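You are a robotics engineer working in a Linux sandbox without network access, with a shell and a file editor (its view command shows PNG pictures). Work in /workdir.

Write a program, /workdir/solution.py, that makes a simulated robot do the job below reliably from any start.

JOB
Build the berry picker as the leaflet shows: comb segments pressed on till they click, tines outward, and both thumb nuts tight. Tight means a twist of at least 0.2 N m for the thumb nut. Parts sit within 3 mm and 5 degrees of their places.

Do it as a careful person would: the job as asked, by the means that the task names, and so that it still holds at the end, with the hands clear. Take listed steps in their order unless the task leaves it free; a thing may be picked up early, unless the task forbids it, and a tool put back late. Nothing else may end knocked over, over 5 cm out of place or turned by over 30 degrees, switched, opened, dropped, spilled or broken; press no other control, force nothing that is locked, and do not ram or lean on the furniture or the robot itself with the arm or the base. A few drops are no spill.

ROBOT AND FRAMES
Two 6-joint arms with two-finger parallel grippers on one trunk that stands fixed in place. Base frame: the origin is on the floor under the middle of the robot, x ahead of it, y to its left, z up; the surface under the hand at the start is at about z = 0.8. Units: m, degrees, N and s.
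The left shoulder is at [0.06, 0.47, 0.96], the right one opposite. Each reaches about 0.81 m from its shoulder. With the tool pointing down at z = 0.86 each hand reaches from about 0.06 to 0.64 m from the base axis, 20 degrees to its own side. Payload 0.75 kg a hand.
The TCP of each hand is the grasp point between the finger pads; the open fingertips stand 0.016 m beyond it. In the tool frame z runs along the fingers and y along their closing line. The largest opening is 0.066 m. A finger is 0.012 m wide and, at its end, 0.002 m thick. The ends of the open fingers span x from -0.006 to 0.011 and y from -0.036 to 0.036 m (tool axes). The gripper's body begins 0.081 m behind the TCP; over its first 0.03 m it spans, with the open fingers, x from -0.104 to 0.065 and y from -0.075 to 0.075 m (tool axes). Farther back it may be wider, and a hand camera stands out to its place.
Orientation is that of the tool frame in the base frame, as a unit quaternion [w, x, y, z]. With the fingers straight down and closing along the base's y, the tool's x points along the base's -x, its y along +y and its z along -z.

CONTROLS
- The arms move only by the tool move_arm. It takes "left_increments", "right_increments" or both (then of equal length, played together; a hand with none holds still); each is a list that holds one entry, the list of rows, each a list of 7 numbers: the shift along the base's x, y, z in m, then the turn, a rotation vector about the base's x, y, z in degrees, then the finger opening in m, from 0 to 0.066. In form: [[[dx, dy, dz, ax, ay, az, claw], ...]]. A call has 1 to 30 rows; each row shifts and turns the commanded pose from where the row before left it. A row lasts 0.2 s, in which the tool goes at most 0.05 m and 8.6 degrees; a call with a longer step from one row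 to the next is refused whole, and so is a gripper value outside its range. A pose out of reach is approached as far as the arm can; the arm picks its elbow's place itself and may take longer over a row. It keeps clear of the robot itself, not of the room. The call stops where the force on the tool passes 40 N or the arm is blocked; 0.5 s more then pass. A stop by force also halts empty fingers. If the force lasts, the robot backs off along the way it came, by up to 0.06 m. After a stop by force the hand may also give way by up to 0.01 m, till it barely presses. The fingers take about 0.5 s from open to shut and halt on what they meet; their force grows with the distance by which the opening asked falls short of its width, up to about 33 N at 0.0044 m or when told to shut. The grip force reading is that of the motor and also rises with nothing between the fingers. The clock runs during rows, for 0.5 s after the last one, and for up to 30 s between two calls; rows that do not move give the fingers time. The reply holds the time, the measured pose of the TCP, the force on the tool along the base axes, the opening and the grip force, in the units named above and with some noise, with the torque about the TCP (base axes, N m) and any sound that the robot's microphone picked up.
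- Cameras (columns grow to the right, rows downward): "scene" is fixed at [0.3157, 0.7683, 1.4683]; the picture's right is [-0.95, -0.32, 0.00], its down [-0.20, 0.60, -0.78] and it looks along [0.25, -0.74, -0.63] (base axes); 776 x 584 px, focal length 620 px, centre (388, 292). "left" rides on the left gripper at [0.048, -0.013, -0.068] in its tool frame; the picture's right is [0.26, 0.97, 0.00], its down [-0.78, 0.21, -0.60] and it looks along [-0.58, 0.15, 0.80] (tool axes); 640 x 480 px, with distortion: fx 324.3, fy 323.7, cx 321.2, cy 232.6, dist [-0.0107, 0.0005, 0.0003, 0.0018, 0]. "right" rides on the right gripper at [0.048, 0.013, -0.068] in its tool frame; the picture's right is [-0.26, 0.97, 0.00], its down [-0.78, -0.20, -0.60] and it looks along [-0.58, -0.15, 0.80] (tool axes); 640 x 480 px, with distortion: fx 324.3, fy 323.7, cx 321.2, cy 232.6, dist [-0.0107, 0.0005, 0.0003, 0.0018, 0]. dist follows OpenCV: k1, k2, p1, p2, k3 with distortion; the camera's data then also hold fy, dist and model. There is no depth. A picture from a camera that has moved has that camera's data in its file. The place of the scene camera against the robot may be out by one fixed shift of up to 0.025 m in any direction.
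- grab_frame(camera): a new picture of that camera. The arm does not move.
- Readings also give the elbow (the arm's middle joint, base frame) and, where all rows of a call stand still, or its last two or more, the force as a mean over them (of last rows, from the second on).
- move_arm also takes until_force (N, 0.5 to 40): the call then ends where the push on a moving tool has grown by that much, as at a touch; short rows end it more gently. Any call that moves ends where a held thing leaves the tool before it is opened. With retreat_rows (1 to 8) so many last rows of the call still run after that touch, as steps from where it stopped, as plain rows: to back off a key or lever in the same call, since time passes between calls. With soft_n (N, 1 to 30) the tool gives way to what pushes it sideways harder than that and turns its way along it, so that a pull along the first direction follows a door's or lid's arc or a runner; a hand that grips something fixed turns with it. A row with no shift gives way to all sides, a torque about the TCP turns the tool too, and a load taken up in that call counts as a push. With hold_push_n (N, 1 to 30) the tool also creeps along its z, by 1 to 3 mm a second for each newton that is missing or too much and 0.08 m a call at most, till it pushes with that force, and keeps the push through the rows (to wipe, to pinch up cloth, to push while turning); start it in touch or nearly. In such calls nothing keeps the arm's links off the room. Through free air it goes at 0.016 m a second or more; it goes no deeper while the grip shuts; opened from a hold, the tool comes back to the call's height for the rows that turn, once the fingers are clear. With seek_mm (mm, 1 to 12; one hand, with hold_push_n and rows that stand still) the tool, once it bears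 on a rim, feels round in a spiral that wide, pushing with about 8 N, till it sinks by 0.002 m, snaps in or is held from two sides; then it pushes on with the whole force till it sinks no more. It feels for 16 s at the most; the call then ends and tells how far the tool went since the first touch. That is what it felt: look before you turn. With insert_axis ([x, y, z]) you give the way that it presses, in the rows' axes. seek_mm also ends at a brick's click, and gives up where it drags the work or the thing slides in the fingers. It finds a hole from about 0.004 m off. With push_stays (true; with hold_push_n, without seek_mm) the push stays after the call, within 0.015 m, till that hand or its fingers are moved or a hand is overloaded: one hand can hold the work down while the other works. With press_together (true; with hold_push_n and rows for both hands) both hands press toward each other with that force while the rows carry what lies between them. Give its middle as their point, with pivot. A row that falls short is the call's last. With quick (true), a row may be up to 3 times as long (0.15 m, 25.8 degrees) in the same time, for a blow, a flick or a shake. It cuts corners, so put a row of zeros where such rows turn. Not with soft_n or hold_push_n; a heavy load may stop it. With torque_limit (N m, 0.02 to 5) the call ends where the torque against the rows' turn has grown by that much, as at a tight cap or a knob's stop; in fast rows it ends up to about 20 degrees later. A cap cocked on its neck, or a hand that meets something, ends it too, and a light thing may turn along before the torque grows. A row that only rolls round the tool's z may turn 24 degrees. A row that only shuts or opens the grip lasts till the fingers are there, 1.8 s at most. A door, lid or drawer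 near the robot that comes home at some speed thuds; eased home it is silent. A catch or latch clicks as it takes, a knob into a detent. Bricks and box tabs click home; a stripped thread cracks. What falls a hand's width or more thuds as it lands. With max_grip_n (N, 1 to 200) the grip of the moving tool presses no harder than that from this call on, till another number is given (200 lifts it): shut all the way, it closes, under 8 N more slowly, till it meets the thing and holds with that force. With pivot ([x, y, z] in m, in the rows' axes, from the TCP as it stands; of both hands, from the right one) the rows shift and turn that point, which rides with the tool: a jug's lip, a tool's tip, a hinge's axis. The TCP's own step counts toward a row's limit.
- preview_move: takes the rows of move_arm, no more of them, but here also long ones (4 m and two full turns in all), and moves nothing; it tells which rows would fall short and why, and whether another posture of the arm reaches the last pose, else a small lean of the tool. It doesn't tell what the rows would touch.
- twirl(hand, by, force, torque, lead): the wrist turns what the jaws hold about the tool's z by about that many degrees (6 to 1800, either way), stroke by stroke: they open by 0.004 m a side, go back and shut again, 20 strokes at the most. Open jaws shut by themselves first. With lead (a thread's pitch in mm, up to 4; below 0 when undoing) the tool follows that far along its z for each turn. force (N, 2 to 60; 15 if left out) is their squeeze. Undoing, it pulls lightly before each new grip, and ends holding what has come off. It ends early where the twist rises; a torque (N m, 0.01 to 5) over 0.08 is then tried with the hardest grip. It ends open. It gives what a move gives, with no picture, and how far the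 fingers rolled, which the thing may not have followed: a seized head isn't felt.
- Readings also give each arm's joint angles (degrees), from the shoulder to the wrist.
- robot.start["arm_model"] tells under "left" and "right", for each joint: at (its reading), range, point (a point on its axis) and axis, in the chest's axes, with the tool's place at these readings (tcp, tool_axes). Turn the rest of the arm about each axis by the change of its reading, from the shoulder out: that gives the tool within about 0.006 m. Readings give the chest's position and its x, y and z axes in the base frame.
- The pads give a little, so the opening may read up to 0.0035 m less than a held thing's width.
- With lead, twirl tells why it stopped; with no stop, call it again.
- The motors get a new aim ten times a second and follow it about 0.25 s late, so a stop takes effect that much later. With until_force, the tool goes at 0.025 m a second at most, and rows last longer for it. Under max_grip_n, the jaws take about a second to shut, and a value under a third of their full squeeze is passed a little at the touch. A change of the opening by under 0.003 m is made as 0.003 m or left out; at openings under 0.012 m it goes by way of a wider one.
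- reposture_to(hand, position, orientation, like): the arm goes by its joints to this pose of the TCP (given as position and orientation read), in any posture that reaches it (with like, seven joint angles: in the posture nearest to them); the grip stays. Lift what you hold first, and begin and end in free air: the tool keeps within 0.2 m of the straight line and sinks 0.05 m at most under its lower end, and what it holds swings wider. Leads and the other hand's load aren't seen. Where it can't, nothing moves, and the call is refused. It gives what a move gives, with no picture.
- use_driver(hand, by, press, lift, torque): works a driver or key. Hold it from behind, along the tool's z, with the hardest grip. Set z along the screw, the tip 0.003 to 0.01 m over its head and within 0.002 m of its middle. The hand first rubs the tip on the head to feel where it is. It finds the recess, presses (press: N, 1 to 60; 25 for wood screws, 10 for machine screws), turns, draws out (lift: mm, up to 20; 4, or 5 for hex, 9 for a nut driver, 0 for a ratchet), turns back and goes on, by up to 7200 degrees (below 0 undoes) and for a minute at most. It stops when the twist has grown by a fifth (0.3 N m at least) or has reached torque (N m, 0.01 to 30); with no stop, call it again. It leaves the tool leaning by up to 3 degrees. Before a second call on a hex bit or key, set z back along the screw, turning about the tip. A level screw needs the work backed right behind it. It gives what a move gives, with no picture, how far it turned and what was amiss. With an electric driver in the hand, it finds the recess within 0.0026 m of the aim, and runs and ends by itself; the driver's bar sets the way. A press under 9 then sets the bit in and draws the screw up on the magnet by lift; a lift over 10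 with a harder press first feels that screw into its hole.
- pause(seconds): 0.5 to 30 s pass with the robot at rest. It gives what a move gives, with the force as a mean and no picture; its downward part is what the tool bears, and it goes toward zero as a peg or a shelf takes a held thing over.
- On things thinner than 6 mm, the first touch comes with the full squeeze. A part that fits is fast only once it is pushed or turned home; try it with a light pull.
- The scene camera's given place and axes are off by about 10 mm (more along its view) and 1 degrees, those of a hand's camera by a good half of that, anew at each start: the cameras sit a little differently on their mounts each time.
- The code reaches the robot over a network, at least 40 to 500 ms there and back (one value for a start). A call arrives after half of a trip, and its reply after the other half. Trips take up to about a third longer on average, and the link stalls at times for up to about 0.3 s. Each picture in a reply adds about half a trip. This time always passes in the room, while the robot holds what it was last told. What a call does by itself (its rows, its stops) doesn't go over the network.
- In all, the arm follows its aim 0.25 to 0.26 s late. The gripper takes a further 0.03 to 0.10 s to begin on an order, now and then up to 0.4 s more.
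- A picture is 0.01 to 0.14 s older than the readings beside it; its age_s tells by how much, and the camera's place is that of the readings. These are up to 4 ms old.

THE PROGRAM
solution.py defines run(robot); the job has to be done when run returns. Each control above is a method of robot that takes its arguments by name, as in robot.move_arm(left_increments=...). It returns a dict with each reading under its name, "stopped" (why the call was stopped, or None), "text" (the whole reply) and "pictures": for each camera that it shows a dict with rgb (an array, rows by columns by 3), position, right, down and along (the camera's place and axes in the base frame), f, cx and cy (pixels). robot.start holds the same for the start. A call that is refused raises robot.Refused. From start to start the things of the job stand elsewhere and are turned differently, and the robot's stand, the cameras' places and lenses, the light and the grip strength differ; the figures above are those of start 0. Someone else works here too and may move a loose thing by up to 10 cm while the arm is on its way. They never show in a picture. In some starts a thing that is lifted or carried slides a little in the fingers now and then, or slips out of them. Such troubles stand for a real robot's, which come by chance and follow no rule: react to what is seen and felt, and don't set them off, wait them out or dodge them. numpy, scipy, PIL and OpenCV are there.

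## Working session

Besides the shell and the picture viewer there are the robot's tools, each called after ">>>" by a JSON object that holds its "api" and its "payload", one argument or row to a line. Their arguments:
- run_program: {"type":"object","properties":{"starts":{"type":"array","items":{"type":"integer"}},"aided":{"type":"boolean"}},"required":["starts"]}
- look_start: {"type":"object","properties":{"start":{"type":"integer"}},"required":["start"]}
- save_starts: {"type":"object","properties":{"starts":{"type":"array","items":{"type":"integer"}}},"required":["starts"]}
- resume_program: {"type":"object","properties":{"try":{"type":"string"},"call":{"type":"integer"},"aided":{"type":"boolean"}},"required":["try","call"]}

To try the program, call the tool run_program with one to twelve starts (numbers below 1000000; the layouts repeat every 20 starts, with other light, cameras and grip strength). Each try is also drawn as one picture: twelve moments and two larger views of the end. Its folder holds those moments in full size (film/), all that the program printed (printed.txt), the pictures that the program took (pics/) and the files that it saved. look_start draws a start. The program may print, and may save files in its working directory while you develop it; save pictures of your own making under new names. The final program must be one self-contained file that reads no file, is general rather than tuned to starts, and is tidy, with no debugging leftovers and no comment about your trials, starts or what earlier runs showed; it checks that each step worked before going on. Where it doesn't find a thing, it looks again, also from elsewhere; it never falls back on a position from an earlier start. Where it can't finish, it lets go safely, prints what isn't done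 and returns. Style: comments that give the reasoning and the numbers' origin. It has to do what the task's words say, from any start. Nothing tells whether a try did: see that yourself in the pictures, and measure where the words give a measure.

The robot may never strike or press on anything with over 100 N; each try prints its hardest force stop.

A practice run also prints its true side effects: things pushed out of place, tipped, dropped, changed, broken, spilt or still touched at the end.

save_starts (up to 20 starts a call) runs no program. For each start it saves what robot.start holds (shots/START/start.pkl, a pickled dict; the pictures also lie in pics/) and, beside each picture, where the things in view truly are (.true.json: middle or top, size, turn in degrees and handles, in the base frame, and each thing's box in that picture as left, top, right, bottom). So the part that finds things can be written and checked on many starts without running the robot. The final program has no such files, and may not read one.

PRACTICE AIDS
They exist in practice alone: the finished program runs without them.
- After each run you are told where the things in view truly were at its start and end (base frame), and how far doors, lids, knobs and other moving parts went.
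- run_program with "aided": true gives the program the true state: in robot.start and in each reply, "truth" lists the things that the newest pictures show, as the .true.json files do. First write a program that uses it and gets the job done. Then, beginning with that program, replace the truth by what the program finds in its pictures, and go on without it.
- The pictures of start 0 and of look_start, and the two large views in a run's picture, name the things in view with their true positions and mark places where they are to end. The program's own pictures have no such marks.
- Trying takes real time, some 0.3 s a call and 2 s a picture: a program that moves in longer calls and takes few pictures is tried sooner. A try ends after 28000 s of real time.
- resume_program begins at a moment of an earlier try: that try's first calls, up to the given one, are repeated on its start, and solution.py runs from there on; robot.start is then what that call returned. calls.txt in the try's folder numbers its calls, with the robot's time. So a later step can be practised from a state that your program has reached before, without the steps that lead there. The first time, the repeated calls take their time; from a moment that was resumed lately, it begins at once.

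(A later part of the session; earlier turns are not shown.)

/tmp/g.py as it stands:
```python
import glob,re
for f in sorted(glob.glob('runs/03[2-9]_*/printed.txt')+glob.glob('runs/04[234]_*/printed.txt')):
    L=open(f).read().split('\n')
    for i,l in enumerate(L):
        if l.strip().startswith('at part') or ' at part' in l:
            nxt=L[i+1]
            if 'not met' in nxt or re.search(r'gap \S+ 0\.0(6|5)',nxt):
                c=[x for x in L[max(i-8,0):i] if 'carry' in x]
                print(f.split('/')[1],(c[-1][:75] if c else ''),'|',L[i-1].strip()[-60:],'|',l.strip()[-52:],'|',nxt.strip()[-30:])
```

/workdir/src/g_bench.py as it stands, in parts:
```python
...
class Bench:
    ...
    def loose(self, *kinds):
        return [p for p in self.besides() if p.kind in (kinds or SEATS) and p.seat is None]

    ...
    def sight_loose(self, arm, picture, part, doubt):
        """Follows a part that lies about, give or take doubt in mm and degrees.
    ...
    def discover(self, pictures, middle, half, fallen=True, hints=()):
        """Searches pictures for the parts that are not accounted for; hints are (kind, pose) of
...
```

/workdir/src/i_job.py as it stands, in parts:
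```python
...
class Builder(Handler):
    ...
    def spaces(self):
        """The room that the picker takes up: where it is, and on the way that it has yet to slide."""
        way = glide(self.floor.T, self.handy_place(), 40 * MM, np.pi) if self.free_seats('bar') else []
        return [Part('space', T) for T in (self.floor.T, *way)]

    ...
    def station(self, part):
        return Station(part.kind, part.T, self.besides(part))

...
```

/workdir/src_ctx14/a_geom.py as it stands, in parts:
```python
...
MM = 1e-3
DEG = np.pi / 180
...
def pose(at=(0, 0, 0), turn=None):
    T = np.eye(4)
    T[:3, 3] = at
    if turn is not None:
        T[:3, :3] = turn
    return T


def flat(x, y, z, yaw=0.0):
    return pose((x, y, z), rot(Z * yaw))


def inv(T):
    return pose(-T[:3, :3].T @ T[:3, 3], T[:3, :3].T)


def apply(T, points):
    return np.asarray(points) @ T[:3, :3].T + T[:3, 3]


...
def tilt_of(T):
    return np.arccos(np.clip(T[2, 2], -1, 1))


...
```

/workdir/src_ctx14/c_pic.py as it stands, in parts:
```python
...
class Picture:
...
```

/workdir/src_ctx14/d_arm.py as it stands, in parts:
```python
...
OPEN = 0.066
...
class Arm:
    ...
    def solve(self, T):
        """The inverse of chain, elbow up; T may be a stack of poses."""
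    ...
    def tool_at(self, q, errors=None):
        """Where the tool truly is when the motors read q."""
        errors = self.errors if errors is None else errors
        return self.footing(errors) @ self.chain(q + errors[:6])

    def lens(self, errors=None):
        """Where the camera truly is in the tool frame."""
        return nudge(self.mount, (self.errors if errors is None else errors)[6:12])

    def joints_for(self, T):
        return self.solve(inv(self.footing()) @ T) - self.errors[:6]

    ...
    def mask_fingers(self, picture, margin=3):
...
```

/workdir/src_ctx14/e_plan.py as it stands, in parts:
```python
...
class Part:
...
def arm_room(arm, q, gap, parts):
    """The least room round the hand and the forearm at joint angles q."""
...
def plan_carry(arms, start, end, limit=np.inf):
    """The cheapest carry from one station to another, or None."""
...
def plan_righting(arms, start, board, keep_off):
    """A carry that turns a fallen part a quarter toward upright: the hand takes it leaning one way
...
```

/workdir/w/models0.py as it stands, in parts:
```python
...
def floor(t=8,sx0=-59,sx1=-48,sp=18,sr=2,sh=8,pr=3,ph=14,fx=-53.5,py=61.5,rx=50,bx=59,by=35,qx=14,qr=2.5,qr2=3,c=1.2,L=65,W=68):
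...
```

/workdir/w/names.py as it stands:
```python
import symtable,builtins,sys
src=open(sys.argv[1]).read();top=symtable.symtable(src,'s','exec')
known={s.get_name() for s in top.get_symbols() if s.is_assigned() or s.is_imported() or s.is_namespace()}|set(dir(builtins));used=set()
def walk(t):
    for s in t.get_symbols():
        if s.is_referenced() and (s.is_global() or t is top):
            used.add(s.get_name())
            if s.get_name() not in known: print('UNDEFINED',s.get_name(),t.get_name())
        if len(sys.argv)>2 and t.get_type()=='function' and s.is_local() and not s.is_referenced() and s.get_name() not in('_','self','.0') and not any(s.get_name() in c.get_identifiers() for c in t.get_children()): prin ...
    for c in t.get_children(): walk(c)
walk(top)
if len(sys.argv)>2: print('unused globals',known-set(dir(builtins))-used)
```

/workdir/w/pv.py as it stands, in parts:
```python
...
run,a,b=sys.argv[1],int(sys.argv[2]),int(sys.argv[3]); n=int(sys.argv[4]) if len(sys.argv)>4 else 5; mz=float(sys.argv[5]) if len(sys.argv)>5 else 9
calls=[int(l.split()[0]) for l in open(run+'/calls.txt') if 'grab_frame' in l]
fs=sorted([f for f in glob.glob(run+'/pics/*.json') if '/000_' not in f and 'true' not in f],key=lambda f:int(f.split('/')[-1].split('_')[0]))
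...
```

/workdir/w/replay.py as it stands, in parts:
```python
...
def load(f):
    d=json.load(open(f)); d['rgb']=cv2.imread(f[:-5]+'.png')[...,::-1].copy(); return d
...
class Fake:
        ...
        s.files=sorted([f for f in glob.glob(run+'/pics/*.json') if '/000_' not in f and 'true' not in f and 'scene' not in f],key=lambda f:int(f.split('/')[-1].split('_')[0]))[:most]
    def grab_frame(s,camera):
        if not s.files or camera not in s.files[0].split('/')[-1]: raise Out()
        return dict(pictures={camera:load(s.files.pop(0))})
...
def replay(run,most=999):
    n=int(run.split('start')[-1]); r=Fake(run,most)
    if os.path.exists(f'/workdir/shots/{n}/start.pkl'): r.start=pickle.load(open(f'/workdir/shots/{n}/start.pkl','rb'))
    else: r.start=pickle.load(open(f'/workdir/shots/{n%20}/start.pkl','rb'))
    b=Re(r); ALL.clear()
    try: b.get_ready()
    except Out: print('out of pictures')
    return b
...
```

View /workdir/w/a.png

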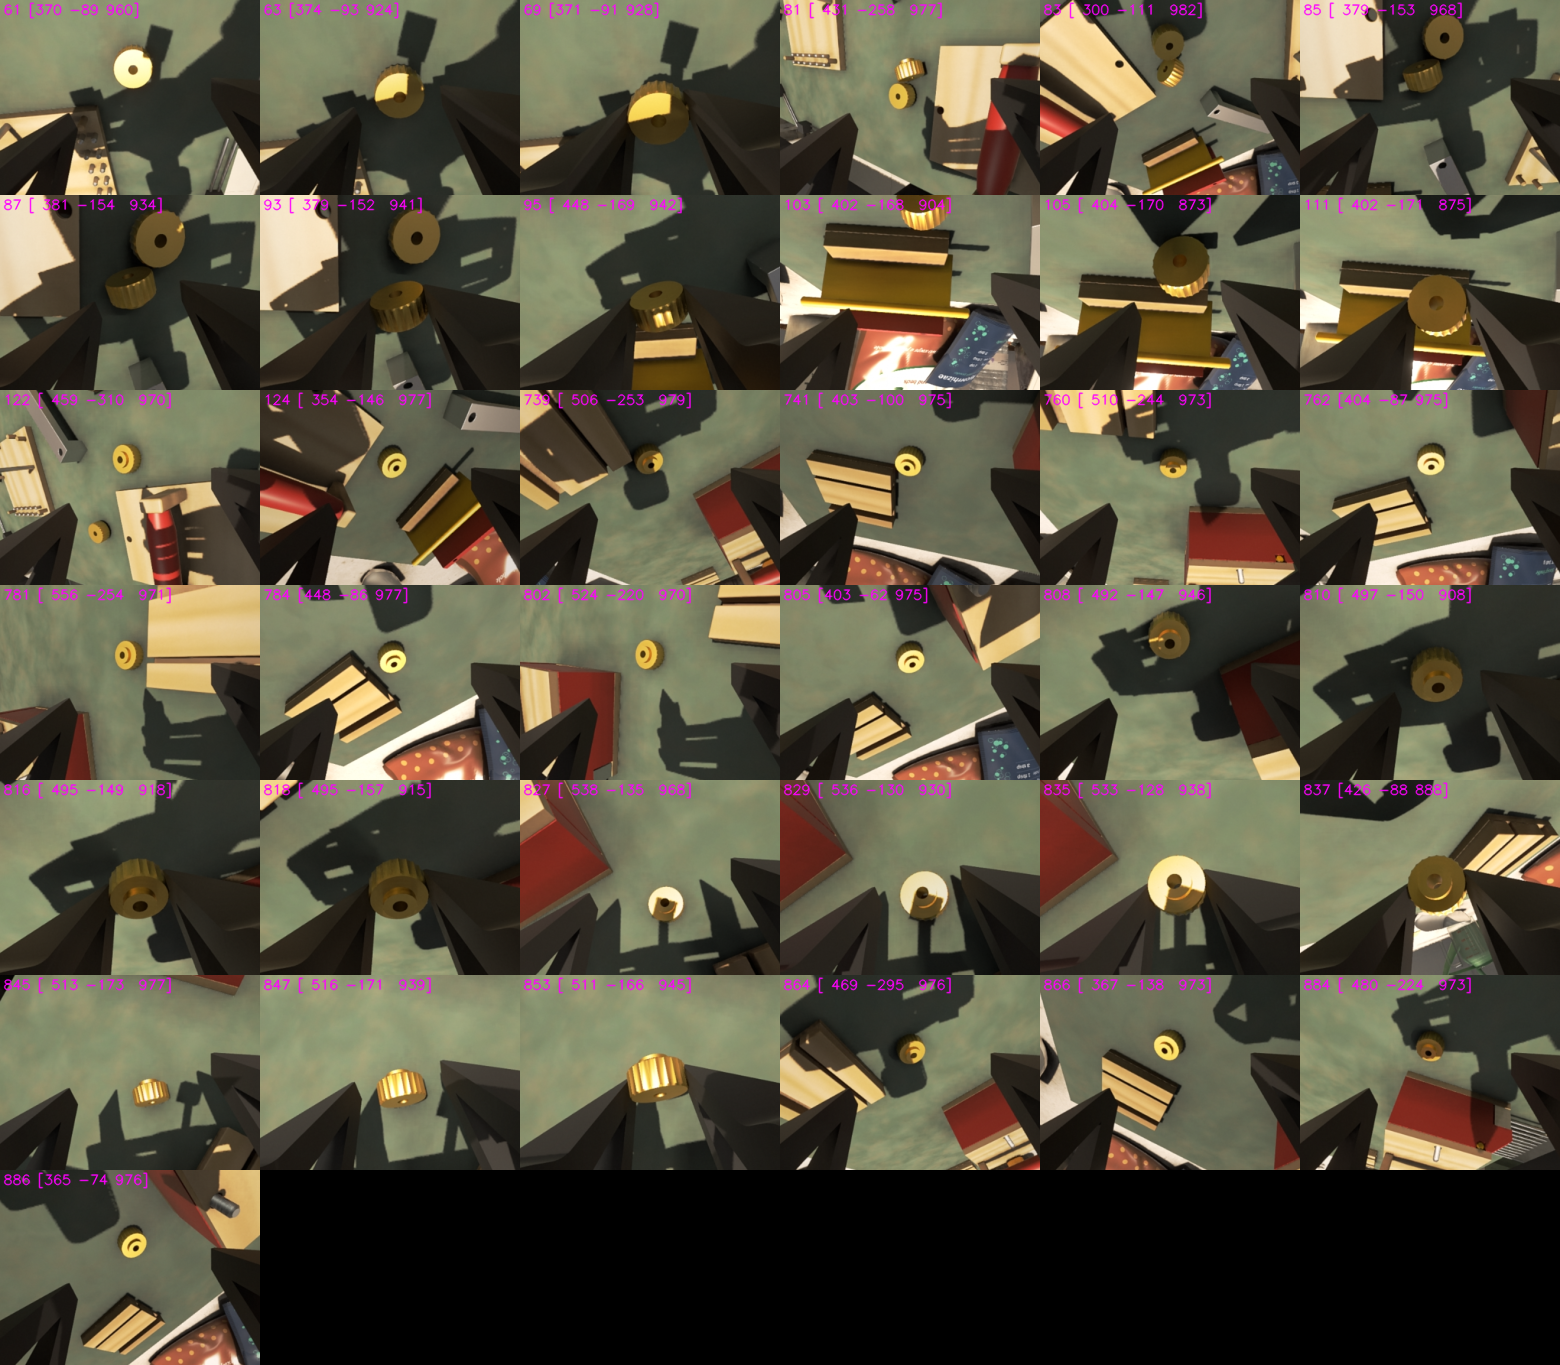

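```bash
cd /workdir/w && cat > t85.py <<'EOF'
from replay import *
eng.note=lambda *a:None
sayy=eng.say
eng.say=lambda *a:None
run=sys.argv[1]
b=replay(run)
calls=[int(l.split()[0]) for l in open(run+'/calls.txt') if 'grab_frame' in l]
fs=Fake(run).files
st=dict(arms=[{k:v for k,v in a.__dict__.items() if k not in('robot','reply')} for a in b.arms],parts=[(p.kind,p.T) for p in b.parts],files=dict(zip(calls,fs)))
pickle.dump(st,open('st_'+run.split('start')[-1]+'.pkl','wb'))
for p in b.parts: print(p.kind,(p.T[:3,3]/MM).round(1),round(tilt_of(p.T)/DEG,1))
for a in b.arms: print(a.errors[:6]/DEG,a.errors[6:9]/MM,a.errors[9:12]/DEG)
EOF
(OMP_NUM_THREADS=1 python t85.py ../keep/047_start3013 > /tmp/a.txt 2>&1 &); OMP_NUM_THREADS=1 python t85.py ../keep/047_start3015; sleep 3; cat /tmp/a.txt; cd ..; sed -i 's/printed.txt/log.txt/g' /tmp/g.py; python /tmp/g.py | cut -c1-260
```

```text
floor [0. 0. 0.] 0.0
board [19.8 -0.2  0. ] 0.0
surroundings [19.8 -0.2  0. ] 0.0
bar [  39.7 -116.4   -0.1] 0.1
nut [ -83.1 -174.5   -0.1] 0.0
nut [-97.  -98.   -0.2] 0.0
lid [ -90.  -280.6   -0.3] 0.2
back [ 130.2 -250.4    5.9] 0.0
rack [ 130.2 -250.4   -0.1] 0.0
side [ 80.  220.3   6. ] 0.2
rack [ 90.  220.3  -0. ] 0.2
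gate [  80.  -250.3    5.9] 0.0
rack [  80.  -250.3   -0.1] 0.0
comb [-42.  207.8  -0.1] 0.1
side [ 79.8 280.3   6. ] 0.2
rack [ 89.8 280.3   0. ] 0.2
comb [-174.6   63.6   -0.1] 0.1
comb [-101.6  308.8   -0.1] 0.1
comb [ 20.  112.2  -0. ] 0.1
comb [ 36.  347.2  -0. ] 0.0
comb [-119.8  164.1   -0. ] 0.1
[-0.01  0.04 -0.76  1.49 -0.55  2.2 ] [-1.54 -1.86  0.1 ] [-0.14  0.3  -1.02]
[-0.05 -0.11 -0.54 -1.7  -0.05 -3.07] [-3.38  1.02  5.3 ] [-0.22 -0.54 -0.21]
floor [0. 0. 0.] 0.0
board [19.3  1.4  0. ] 0.0
surroundings [19.3  1.4  0. ] 0.0
nut [-100.9   81.4   -0.2] 0.0
nut [-141.2 -136.8   -0.1] 0.1
lid [ -89.7 -280.8   -0.3] 0.3
comb [-172.    89.9   -0.2] 0.1
bar [  -5.7 -300.8   -0. ] 0.1
comb [-119.9  383.5   -0. ] 0.1
side [ 80.1 220.    6. ] 0.2
rack [ 90.1 220.   -0. ] 0.2
gate [  79.9 -250.2    6. ] 0.1
rack [  79.9 -250.1   -0. ] 0.1
comb [22.  98.3 -0.1] 0.1
back [ 130.1 -249.9    5.9] 0.0
rack [ 130.1 -249.9   -0.1] 0.0
comb [-48.2 153.9  -0.1] 0.1
comb [-20.8 225.   -0. ] 0.0
side [ 79.9 280.2   5.9] 0.2
rack [ 89.9 280.2  -0.1] 0.2
comb [-101.3  201.6   -0.1] 0.0
[ 0.19 -0.12 -0.44 -3.33 -0.07 -2.46] [ 0.37 -4.12 15.07] [-0.39 -0.5  -0.32]
[ 0.18 -0.53  0.43 -0.41  2.76  0.3 ] [-2.5   6.59  3.12] [0.02 0.01 0.11]
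032_start94 carry comb right 2.0 lean 15 [-0.04  0.16 -0.  ] [-0.1   0.07  0.01] | hover [ 1.42 -1.5  -1.41  0.07  0.2  -0.34] | at part [ 2.7   1.01 -3.63 -0.54  0.38  0.02] | by the fingers as it should be
036_start100 carry back right 4.9 lean 150 [ 0.11 -0.36  0.01] [ 0.14 -0.08  0.01] | hover [ 0.16  0.52 -1.27  0.11  0.56 -0.01] | at part [ 0.07 -1.13 -0.52 -0.21 -0.3  -0.22] | gap 0.0605 0.062
036_start100 carry back right 5.1 lean -25 [ 0.14 -0.08  0.01] [ 0.12 -0.08  0.01] | hover [ 0.26 -0.1  -0.48  0.27  0.07  0.06] | at part [ 0.42 -0.34  0.34  0.11  0.13  0.2 ] | gap 0.0605 0.062
036_start100 carry back right 10.1 lean 135 [ 0.12 -0.08  0.01] [ 0.15 -0.17  0.05] | hover [ 0.78 -1.02 -0.28  0.36  0.14 -0.25] | at part [ 0.46 -0.5  -0.01  0.13 -0.02 -0.03] | gap 0.0605 0.062
036_start104 carry gate right 1.6 lean -10 [ 0.04 -0.22  0.02] [0.02 0.   0.07] | hover [ 0.17  0.68 -1.31 -0.12  0.37 -0.09] | at part [ 0.49 -0.09 -0.24  0.12 -0.13  0.24] | gap 0.0507 0.0519
036_start106 carry back right 9.2 lean -45 [ 0.17 -0.35  0.01] [-0.04 -0.23  0.05] | hover [ 0.86 -0.06  0.03  0.14  0.29 -0.24] | at part [-1.82  0.3  -0.56  0.08 -0.31 -0.22] | gap 0.0605 0.062
036_start106 carry back right 0.0 lean 90 [-0.13 -0.23  0.05] [-0.13 -0.23  0.05] | hover [ 0.4   0.27 -0.57 -0.2   0.29 -0.04] | at part [ 0.15 -0.5   0.01 -0.06 -0.01 -0.34] | gap 0.0605 0.062
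036_start108  | t's body; short by 0.003 m and 0.0 degrees) [2.0, 4.4, 15.3] | at part [-1.35  0.31 -5.05 -0.43 -0.06  0.01] | by the fingers as it should be
036_start110 carry gate right 1.5 lean 180 [ 0.08 -0.18  0.  ] [-0.03 -0.23  0.  ] | hover [-0.46  0.09 -1.11 -0.03 -0.14 -0.29] | at part [ 0.32 -0.14  0.24 -0.   -0.11  0.05] | gap 0.0067 0.0519
036_start110 carry gate right 5.0 lean -5 [ 0.11 -0.18  0.  ] [-0.03 -0.23  0.  ] | hover [-0.59 -0.06 -2.17  0.16 -0.05 -0.34] | at part [-0.29  0.    0.2  -0.11  0.12  0.03] | gap 0.0067 0.0519
036_start112 carry side left 8.1 lean 40 [-0.02  0.18  0.02] [0.12 0.16 0.07] | hover [ 0.75 -1.33 -0.35  0.15  0.2  -0.37] | at part [-0.06 -0.28 -0.62 -0.15  0.04 -0.02] | gap 0.0616 0.062
036_start114 carry comb right 2.5 lean -20 [-0.04  0.16 -0.  ] [-0.1   0.07  0.01] | hover [-0.6   1.09 -0.24  0.08 -0.02 -0.26] | at part [-3.06 -0.06 -3.2   0.11 -0.62 -0.07] | by the fingers as it should be
043_start183 carry side left 4.8 lean 240 [-0.01 -0.01  0.03] [-0.06  0.27  0.01] | hover [ 0.04 -0.37 -1.26  0.05 -0.08  0.12] | at part [ 0.56  0.35  0.68 -0.05 -0.03  0.19] | gap 0.0614 0.062
043_start183 carry side left 8.6 lean 45 [-0.06  0.27  0.01] [-0.05  0.29  0.06] | hover [ 0.7   0.2  -1.95 -0.16  0.66  0.12] | at part [ 0.09  0.22  0.45 -0.02 -0.01 -0.04] | gap 0.0614 0.062
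043_start183 carry back right 9.3 lean 135 [ 0.09 -0.04  0.01] [ 0.14 -0.03  0.05] | hover [2.4  0.29 0.78 0.15 0.32 0.05] | at part [ 0.42  1.38 -0.21 -0.4   0.03  0.39] | gap 0.0605 0.062
043_start183 carry gate right 1.3 lean 0 [-0.04 -0.2   0.  ] [-0.06 -0.18  0.  ] | hover [ 0.67 -0.39 -0.63  0.02  0.14  0.14] | at part [-0.1   0.24 -0.24  0.03 -0.15 -0.14] | gap 0.0506 0.0519
043_start183 carry gate right 0.6 lean -10 [-0.06 -0.18  0.  ] [0.02 0.   0.07] | hover [-0.21  0.51 -0.73 -0.13  0.07  0.12] | at part [0.08 0.73 0.15 0.07 0.3  0.01] | gap 0.0508 0.0519
043_start185 carry gate right 1.2 lean -15 [ 0.05 -0.3   0.02] [-0.07  0.04  0.07] | hover [ 1.82  0.04 -1.5  -0.34  0.06 -0.13] | at part [ 1.05  0.17 -0.37  0.04  0.17 -0.26] | gap 0.0505 0.0519
043_start187 carry side left 8.5 lean 45 [0.06 0.22 0.02] [0.06 0.16 0.07] | hover [ 0.09 -0.39 -0.34  0.19  0.09 -0.16] | at part [ 0.29 -0.2   0.16 -0.16  0.14  0.26] | gap 0.0615 0.062
043_start187 carry gate right 5.2 lean -30 [ 0.06 -0.27  0.02] [0.02 0.   0.07] | hover [ 1.16 -0.55 -2.2  -0.11  0.5  -0.04] | at part [ 0.34 -0.03  0.04  0.23  0.06 -0.4 ] | gap 0.0508 0.0519
043_start188 carry back right 9.6 lean 135 [ 0.08 -0.05  0.01] [0.14 0.   0.05] | hover [ 0.09 -0.06 -1.54  0.33  0.24 -0.06] | at part [-0.21 -0.29  0.16  0.06 -0.   -0.06] | gap 0.0606 0.062
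043_start188 carry gate right 0.9 lean -15 [ 0.06 -0.3   0.02] [ 0.02 -0.    0.07] | hover [ 0.34  0.94 -1.44 -0.28  0.19 -0.09] | at part [-0.37 -0.36  0.13  0.12  0.12  0.09] | gap 0.0508 0.0519
043_start191 carry gate right 5.3 lean 10 [ 0.05 -0.21  0.  ] [ 0.02 -0.    0.07] | hover [ 0.05  0.19 -0.71  0.06 -0.01 -0.07] | at part [ 0.49 -0.44 -1.26 -0.16  0.13 -0.14] | gap 0.0506 0.0519
043_start193 carry side left 1.0 lean 90 [0.08 0.15 0.01] [0.08 0.1  0.01] | hover [ 0.04 -0.41 -1.51  0.3  -0.42 -0.07] | at part [ 0.7   0.19  1.32 -0.26  0.35  0.28] | gap 0.0613 0.062
043_start193 carry side left 8.5 lean 45 [0.08 0.1  0.01] [0.08 0.1  0.07] | hover [-2.02 -2.52 -1.97  0.4  -0.24 -0.01] | at part [ 1.08  1.58  1.24 -0.42  0.15 -0.12] | gap 0.0613 0.062
043_start193 carry gate right 3.2 lean -20 [-0.02 -0.19  0.  ] [ 0.   -0.04  0.07] | hover [-0.37 -0.53 -1.37 -0.04  0.26 -0.02] | at part [ 0.24 -0.28  0.14 -0.01 -0.31  0.09] | gap 0.0508 0.0519
043_start196 carry back right 10.3 lean 135 [ 0.09 -0.04  0.01] [ 0.14 -0.03  0.05] | hover [-0.68 -0.36 -1.53 -0.07  0.22 -0.31] | at part [ 1.15 -0.33  0.07  0.17 -0.07  0.16] | gap 0.0605 0.062
043_start197 carry back right 1.0 lean 180 [-0.05 -0.2   0.02] [-0.08 -0.21  0.01] | hover [ 1.14 -0.05 -1.17 -0.43  0.16 -0.08] | at part [-0.47 -0.36  0.6   0.34 -0.   -0.08] | gap 0.0605 0.062
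043_start197 carry back right 9.0 lean 135 [-0.08 -0.21  0.01] [ 0.02 -0.17  0.05] | hover [ 0.66 -0.03 -1.56 -0.09  0.43  0.17] | at part [ 0.59 -0.45 -0.38 -0.04  0.39 -0.53] | gap 0.0605 0.062
043_start199 carry side left 8.5 lean -45 [0.05 0.28 0.02] [0.01 0.27 0.07] | hover [ 0.21  0.4  -0.08 -0.09  0.07 -0.09] | at part [-0.01  0.74 -0.04  0.04 -0.23 -0.22] | gap 0.0613 0.062
043_start199 carry gate right 4.0 lean -5 [ 0.01 -0.17  0.  ] [ 0.02 -0.    0.07] | hover [ 0.75  1.73 -1.39 -0.11  0.03 -0.09] | at part [-0.01  0.38 -0.5  -0.17  0.16  0.02] | gap 0.0189 0.0519
044_start208 carry gate right 1.5 lean 165 [ 0.06 -0.17  0.  ] [ 0.02 -0.01  0.07] | hover [-0.21  0.28 -1.54 -0.12 -0.18 -0.1 ] | at part [ 0.37 -0.22  0.35  0.14 -0.21 -0.14] | gap 0.0508 0.0519
044_start219 carry gate right 2.7 lean -10 [ 0.11 -0.19  0.02] [0.02 0.   0.07] | hover [ -0.15  12.44 -15.91  -2.24   1.11   0.79] | at part [ -0.97  18.14 -21.73  -3.16   1.32   1.21] | by the fingers as it should be
044_start219 carry gate right 3.7 lean 10 [ 0.11 -0.19  0.02] [0.02 0.   0.07] | hover [  2.19 -11.86 -15.65   2.11  -0.75   0.59] | at part [  2.96 -18.17 -21.25   3.1   -1.05   1.04] | by the fingers as it should be
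```

```bash
cd /workdir && cat w/dev.py w/mk.sh w/r16.py; grep -n "def lying_doubt" -A8 src/*.py
```

```text
# ---------------- development helpers (not in the final program) ----------------
import pickle, os, time
np.set_printoptions(precision=2, suppress=True, linewidth=200)
SC = np.r_[[MM] * 3, [DEG] * 3]
class Tap:
    """logs all calls"""
    def __init__(s, robot):
        s.r = robot; s.start = robot.start; s.Refused = robot.Refused; s.calls = []; s.truth = {}; s.tag = ''
        s.note(robot.start)
    def note(s, r):
        if r.get('truth'): s.truth_now = r['truth']
    def __getattr__(s, name):
        f = getattr(s.r, name)
        def g(**kw):
            if name == 'move_arm' and s.__dict__.get('drop') and s.drop[0] + '_increments' in kw:
                for row in kw[s.drop[0] + '_increments'][0]:
                    s.drop[1] -= 1
                    if -3 <= s.drop[1] < 0: row[6] = s.drop[2]
                if s.drop[1] < 0:
                    print('DROPPED ON PURPOSE'); s.drop = None
                    rows = list(kw.values())[0][0]; rows += [[0, 0, 0, 0, 0, 0, 0.0]] * min(4, 30 - len(rows))
            r = f(**kw); s.note(r)
            s.calls.append(dict(name=name, kw=kw, tag=s.tag, r={k: ({c: {a: b for a, b in p.items() if a != 'rgb'} for c, p in v.items()} if k == 'pictures' else v) for k, v in r.items()}))
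            return r
        return g
def true_pose(t):
    n = t['name']; T = flat(*t['centre'], (t.get('yaw', 0) + 90) * DEG)
    off = {'picker floor': (0, 0, -47), 'comb segment': (38.5, 0, -9), 'clamp bar': (0, 0, -14), 'picker side': (0, 0, -31), 'picker back': (0, 0, -31),
           'berry gate': (0, 0, -26), 'handle plate': (0, 0, -26), 'thumb nut': (0, 0, -8)}.get(n, (0, 0, -9))
    return T @ pose(np.array(off) * MM)
def truths(tr, name): return [true_pose(t) for t in tr if t['name'] == name]
def brief(r):
    return ' | '.join(l for l in r['text'].split('\n') if not any(k in l for k in ('_position', '_orientation', '_moment', 'joint angles', '_elbow', 'chest ', 'joints allow', '_gripper_force', '_finger_gap', '_wrist_force', '_mean force')))
KIND={'comb segment':'comb','clamp bar':'bar','picker side':'side','picker back':'back','berry gate':'gate','handle plate':'lid','thumb nut':'nut','picker floor':'floor'}
def say(*a): print(*a)
def note(name, f, step): print('   fit %s %.2f n%d/%d' % (name, f.score, f.firm, f.count), (step / SC).round(1))
PICS = []
_photo = Arm.photo
def _p(s):
    p = _photo(s); b = BENCH[0]
    d = dict(p.__dict__); d.update(rgb=cv2.imencode('.png', p.rgb.astype(np.uint8), [cv2.IMWRITE_PNG_COMPRESSION, 1])[1], smooth=None, claimed=None, free=np.packbits(p.free), camera=None, errors=s.errors, base=s.base, arm=s.name, tool=s.tool_at(p.q), lens=s.lens(), call=len(s.robot.calls) + CALL0[0],
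        hold=(s.load.kind, s.hold) if s.load else None, parts=[(x.kind, x.T, x.seat) for x in b.parts if x is not s.load], truth=getattr(s.robot, 'truth_now', None))
    with open('pics%02d.pkl' % (len(PICS) // 45), 'ab') as f: pickle.dump(d, f)
    PICS.append(1); print('  [pic %d call %d]' % (len(PICS) - 1, d['call']))
    return p
Arm.photo = _p
BENCH = [None]; CALL0 = [0]
def checkpoint(b, tag=''):
    n = len(b.robot.calls) + CALL0[0]
    st = dict(n=n, arms=[{k: v for k, v in a.__dict__.items() if k not in ('robot', 'load', 'carry')} for a in b.arms], load=[b.parts.index(a.load) if a.load else None for a in b.arms],
              parts=[{k: v for k, v in p.__dict__.items() if k != 'shape'} for p in b.parts], extra={k: v for k, v in b.__dict__.items() if k not in ('robot', 'arms', 'parts', 'floor', 'board')})
    pickle.dump(st, open('ck_%d.pkl' % n, 'wb')); print('CHECKPOINT', n, tag, time.strftime('%H:%M:%S'), 'cpu %.0f' % time.process_time(), 't', b.arms[0].reply['time_s'], b.arms[1].reply['time_s'])
def restore(cls, robot, path):
    st = pickle.load(open('/workdir/runs/' + path, 'rb')); b = cls.__new__(cls); b.robot = robot; b.parts = []; b.arms = []; CALL0[0] = st['n']
    for d in [d for d in st['parts'] if d['kind'] in SHAPES]:
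        p = Part(d['kind'], d['T']); p.__dict__.update(d); b.parts.append(p)
    for d, l in zip(st['arms'], st['load']):
        a = Arm.__new__(Arm); a.shunned = []; a.carry = None; a.__dict__.update(d); a.robot = robot; a.load = None if l is None else b.parts[l]; b.arms.append(a)
    b.floor = b.parts[0]; b.board = [p for p in b.parts if p.kind == 'board'][0]; b.__dict__.update(st['extra']); BENCH[0] = b
    return b
def true_layout(b, i):
    import json
    T = {}
    for c in ['scene', 'left', 'right']:
        for t in json.load(open(f'/workdir/shots/{i}/pics/000_{c}.true.json'))['things']: T[(t['name'], tuple(t['centre']))] = t
    F = truths(T.values(), 'picker floor')[0]; b.F = F
    b.parts += [Part(KIND[t['name']], inv(F) @ true_pose(t)) for t in T.values() if t['name'] in KIND and t['name'] != 'picker floor']
    b.board = Part('board', flat(.02, 0, 0))
    b.parts += [b.board, Part('surroundings', flat(.02, 0, 0))] + [Part('rack', p.T @ SLOTS[p.kind]) for p in b.parts if p.kind in SLOTS]
    return F
def report(b):
    tr = getattr(b.robot, 'truth_now', [])
    F = truths(tr, 'picker floor')
    if F: print('TRUTH floor', between(b.F, F[0])[[0, 1, 5]] / SC[[0, 1, 5]], [(KIND[t['name']], *(between(F[0], true_pose(t))[[0, 1, 2]] / MM).round(1).tolist(), round(yaw_of(inv(F[0]) @ true_pose(t)) / DEG), t['tilt']) for t in tr if t['name'] in KIND and t['name'] != 'picker floor' and np.abs(between(F[0], true_pose(t))[:2]).max() < .08])

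def quiet(f):
    """the tool's reply shows the tail of the prints, so they go to a file of their own"""
    def run(robot):
        import sys, traceback
        out = sys.stdout; sys.stdout = open('log.txt', 'w', buffering=1)
        try: f(robot)
        except Exception: traceback.print_exc(file=sys.stdout)
        finally:
            sys.stdout = out; print(''.join(open('log.txt').readlines()[-3:])[-500:])
    return run

def auto_restore(cls, robot):
    import glob
    s = os.getcwd().split('start')[-1]
    for f in sorted(glob.glob(f'/workdir/runs/*_start{s}/ck_*.pkl'), reverse=True):
        n = f.split('ck_')[-1][:-4]
        try: L = [l.split() for l in open(os.path.dirname(f) + '/calls.txt')]
        except OSError: continue
        if any(l[0] == n and abs(float(l[1]) - robot.start['time_s']) < .06 for l in L):
            print('restored', f); return restore(cls, robot, f.split('runs/')[1])
    raise SystemExit('no checkpoint')

def nut_report(b, arm):
    tr = getattr(b.robot, 'truth_now', [])
    print('      truth', [(t['centre'], t['yaw'], t['tilt']) for t in tr if t['name'] == 'thumb nut' and t['centre'][2] > .85], [(t['centre'][:2], t['yaw']) for t in tr if t['name'] == 'picker floor'])


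def on_trouble(b):
    b.robot.grab_frame(camera='scene')
    print('TRUE', [(KIND.get(t['name'], t['name']), *(apply(inv(b.F), t['centre']) / MM).round().tolist(), t.get('yaw'), t.get('tilt')) for t in b.robot.truth_now if t['name'] in KIND or 'block' in t['name']] if hasattr(b, 'F') else '')
    checkpoint(b, 'trouble')
    b.troubles = getattr(b, 'troubles', 0) + 1
    if b.troubles > 7: raise SystemExit('too many troubles')


#!/bin/bash
# usage: mk.sh extra.py...  -> solution.py
cd /workdir; cat src/[a-x]_*.py "$@" > solution.py; python -c "import ast;ast.parse(open('solution.py').read())"
python w/names.py solution.py


PLANS = ['comb ' * 6 + s for s in ('bar side! side back! gate!', 'bar side side! back! gate!', 'bar! side! side back! gate!')]
class Dropper(Builder):
    want = None
    def take_hold(s, part, carry):
        Builder.take_hold(s, part, carry)
        if s.want == part.kind:
            s.want = None; s.robot.drop = [carry.arm.name, int(s.dice.integers(4, 19)), round(carry.arm.gap + .01, 3)]; print('WILL DROP', s.robot.drop)

@quiet
def run(robot):
    robot = Tap(robot); n = int(os.getcwd().split('start')[-1])
    try:
        if robot.start['time_s'] > 0: b = auto_restore(Dropper, robot)
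        else:
            b = BENCH[0] = Dropper(robot); print(time.strftime('%H:%M:%S'))
            b.get_ready(); b.dice = np.random.default_rng(n); b.todo = PLANS[n % 3].split()
            robot.grab_frame(camera='scene'); b.truth0 = robot.truth_now
            b.F = [F for c in robot.calls for F in truths(c['r'].get('truth') or [], 'picker floor')][0]
            checkpoint(b, 'ready')
        while b.todo and len(robot.calls) < 1100:
            kind = b.todo[0].strip('!'); b.want = kind if '!' in b.todo[0] else b.want; b.todo[0] = kind; b.troubles = 0
            count = len(b.built()); print('STEP', kind)
            b.persist(lambda: len(b.built()) > count, b.fill_seat, kind, b.free_seats(kind)[0])
            b.todo.pop(0); report(b); checkpoint(b, kind)
        print('ALL DONE' if not b.todo else 'LEFT %s' % b.todo)
    except (Trouble, SystemExit) as e: print('END', e)
    b.hands_clear()
src/a_geom.py:93:def lying_doubt(T, shift_mm, turn_deg):
src/a_geom.py-94-    """Covariance of the pose T of a thing that may have slid and turned on a level top.
src/a_geom.py-95-    Unless it stands upright, its height and its tilt are in doubt as well."""
src/a_geom.py-96-    height, tilt = (0.2, 0.2) if tilt_of(T) < 1.5 * DEG else (min(shift_mm, 1.0), min(turn_deg, 2.0))
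src/a_geom.py-97-    A = adjoint(pose(turn=T[:3, :3].T))
src/a_geom.py-98-    return A @ spread((shift_mm, shift_mm, height), (tilt, tilt, turn_deg)) @ A.T
src/a_geom.py-99-
```

```bash
cd /workdir/w && cat > st2.py <<'EOF'
from replay import *
def bench(n,cls=Re):
    st=pickle.load(open(f'/workdir/w/st_{n}.pkl','rb')); r=Fake.__new__(Fake); r.start=pickle.load(open(f'/workdir/shots/{n%20}/start.pkl','rb'))
    b=cls(r)
    for a,d in zip(b.arms,st['arms']): a.__dict__.update(d)
    b.parts=[Part(k,T) for k,T in st['parts']]; b.floor,b.board=b.parts[:2]
    def pic(c):
        fn=st['files'][c]; p=Picture(load(fn)); a=p.arm=b.arms['right' in fn]; p.q,p.gap=a.solve(p.told@inv(a.mount)),OPEN; p.camera=a.tool_at(p.q)@a.lens(); a.mask_fingers(p); return p
    return b,pic
EOF
cat > t86.py <<'EOF'
from st2 import *
eng.say=lambda *a:None
b,pic=bench(3015)
b.parts=[p for p in b.parts if p.kind in('floor','board','surroundings','rack')]+[Part('nut',pose((0,.3,0)))]
b.floor.T=flat(-.045,-.039,0)
b.lacking=lambda k: 2-len(b.loose('nut')) if k=='nut' else 0
base=list(b.parts)
for cs in ([116,118,120,122,124],[796,798,800,802,805],[858,860,862,864,866],[878,880,882,884,886],[899,901,903,905,907],[939,941,943,945,947]):
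    b.parts=list(base); b.discover([pic(c) for c in cs],(0,-.2),(.15,.15))
    p=b.parts[-1]; s=b.station(p); c=plan_righting(b.arms,s,b.board.T,b.spaces()); c2=plan_carry(b.arms,s,s)
    print(cs[0],p.kind,(p.T[:3,3]/MM).round(1),round(tilt_of(p.T)/DEG,1),c and (c.cost,c.grasp.lean,round(tilt_of(c.end)/DEG)),c2 and (c2.cost,c2.grasp.lean),flush=True)
EOF
cat > t87.py <<'EOF'
from st2 import *
b,pic=bench(3013)
b.parts=[p for p in b.parts if p.kind in('floor','board','surroundings','rack')]
b.floor.T=flat(-.015,-.038,0); b.parts+=[Part('side',b.floor.T@pose((0,.0615,.009)))]
b.lacking=lambda k: 2-len(b.loose('side')) if k=='side' else 0
base=list(b.parts); a=b.arms[0]
eng.say=lambda *a:None
for cs in ([351,353,355,357,359,362,364],[370,372,374,376,378,380,382],[454,456,458,460,462,464,466],[472,474,476,478,480,483,485]):
    b.parts=list(base); b.discover([pic(c) for c in cs[:5]],(0,.2),(.15,.15))
    p=b.parts[-1]; s=b.station(p); c=plan_righting(b.arms,s,b.board.T,b.spaces()); mid=lambda T:(apply(T,p.shape.middle)/MM).round(1)
    print(cs[0],p.kind,mid(p.T),p.T[2,:3]/DEG,c and (c.cost,c.grasp.lean,c.grasp.point,round(tilt_of(c.end)/DEG)),flush=True)
    ip=inv(p.T)@c.start@c.grasp.T
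    for k,d in zip(cs[5:],(4,1.5)):
        P=pic(k); T=b.sight_loose(a,P,p,d); print('   seen',mid(T),T[2,:3]/DEG,'true',mid(p.T),'part in tool',apply(inv(a.tool_at(P.q))@T,p.shape.middle)/MM,'q',(P.q/DEG).round(), 'room',arm_room(a,a.joints_for(T@ip),OPEN,[b.board])/MM,arm_room(a,a.joints_for(T@ip),OPEN,[b.parts[2]])/MM)
EOF
(OMP_NUM_THREADS=1 python t87.py > /tmp/a.txt 2>&1 &); OMP_NUM_THREADS=1 python t86.py; sleep 20; cat /tmp/a.txt
```

```text
116 nut [ -83.7 -173.2   -0.1] 0.0 (np.float64(4.799591745793871e-06), 0, 0) (np.float64(9.599183491587742e-06), 0)
796 nut [  44.4 -144.3   14.5] 177.8 (np.float64(3.2657685348375556), 195, 180) (np.float64(3.170225297425635), 195)
858 nut [  12.7 -226.9   13.9] 177.5 None None
878 nut [   7.7 -150.4   13.8] 178.1 None None
899 nut [ -34.1 -224.2   14.2] 178.0 None None
939 nut [  15.4 -139.2   14.2] 178.1 None None
351 side [-24.1 210.9   5.9] [ 0.01 57.3  -0.2 ] (np.float64(8.536152209940768), 45, array([0.  , 0.  , 0.03]), 90)
   fit side 0.79 n146/146 [-0.2 -0.1 -0.3 -0.1 -0.   0.1]
   seen [-23.8 211.2   5.8] [ 0.08 57.3  -0.12] true [-23.8 211.2   5.8] part in tool [-36.43   1.39  50.84] q [  8.  10. 126.  68.  47.  64.] room 1.3887310566823852 10.672893927247129
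   fit side 0.79 n138/138 [ 0.2 -0.1 -0.   0.  -0.   0. ]
   seen [-23.7 211.    5.7] [ 0.1  57.3  -0.17] true [-23.7 211.    5.7] part in tool [-13.05   0.12  25.99] q [  8.  17. 126.  73.  47.  57.] room 1.2553895627022174 10.793015867050448
370 side [-24.  210.9   5.9] [ 0.01 57.3  -0.17] (np.float64(8.538123978783966), 45, array([0.  , 0.  , 0.03]), 90)
   fit side 0.97 n68/68 [-0.1 -0.1 -0.2 -0.1 -0.1  0. ]
   seen [-23.8 211.1   5.9] [ 0.05 57.3  -0.02] true [-23.8 211.1   5.9] part in tool [42.81 -1.5  52.14] q [   9.   10.  126.   67.   47. -114.] room 1.5275617179173993 10.712181835025536
   fit side 0.89 n103/103 [-0.1  0.1  0.   0.2 -0.   0. ]
   seen [-23.9 211.2   5.9] [ 0.07 57.3  -0.24] true [-23.9 211.2   5.9] part in tool [17.8   0.09 27.07] q [   9.   16.  126.   72.   47. -121.] room 1.3818919702547754 10.704444587656125
454 side [-23.8 210.9   6.1] [ 0.03 57.3  -0.18] (np.float64(8.518253076193654), 45, array([0.  , 0.  , 0.03]), 90)
   fit side 0.96 n67/67 [-0.3 -0.1  0.1 -0.1 -0.1  0. ]
   seen [-23.9 211.2   6. ] [ 0.04 57.3  -0.05] true [-23.9 211.2   6.1] part in tool [42.99 -1.4  51.  ] q [   9.   10.  126.   67.   47. -115.] room 1.6555151206501806 10.62947713410023
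   fit side 0.90 n102/102 [ 0.3 -0.2  0.1  0.2 -0.1  0.1]
   seen [-24.  210.9   5.8] [ 0.09 57.3  -0.27] true [-24.  210.9   5.8] part in tool [19.47 -0.44 26.19] q [   9.   16.  126.   72.   47. -121.] room 1.2308735100107908 10.958303917857458
472 side [-24.  210.8   5.7] [ 0.02 57.3  -0.21] (np.float64(8.55925932698687), 45, array([0.  , 0.  , 0.03]), 90)
   fit side 0.80 n146/146 [-0.2  0.1 -0.4 -0.1  0.   0.1]
   seen [-23.7 211.1   5.8] [ 0.14 57.3  -0.09] true [-23.7 211.1   5.8] part in tool [-35.95   2.1   51.32] q [  8.  11. 126.  68.  48.  64.] room 1.4174235191961142 10.562479151005721
   fit side 0.80 n137/137 [ 0.   0.1  0.   0.  -0.  -0. ]
   seen [-23.7 211.1   5.9] [ 0.12 57.3  -0.13] true [-23.7 211.1   5.9] part in tool [-12.68   0.7   26.66] q [  8.  17. 126.  72.  47.  58.] room 1.464800556135959 10.644821379386105
```

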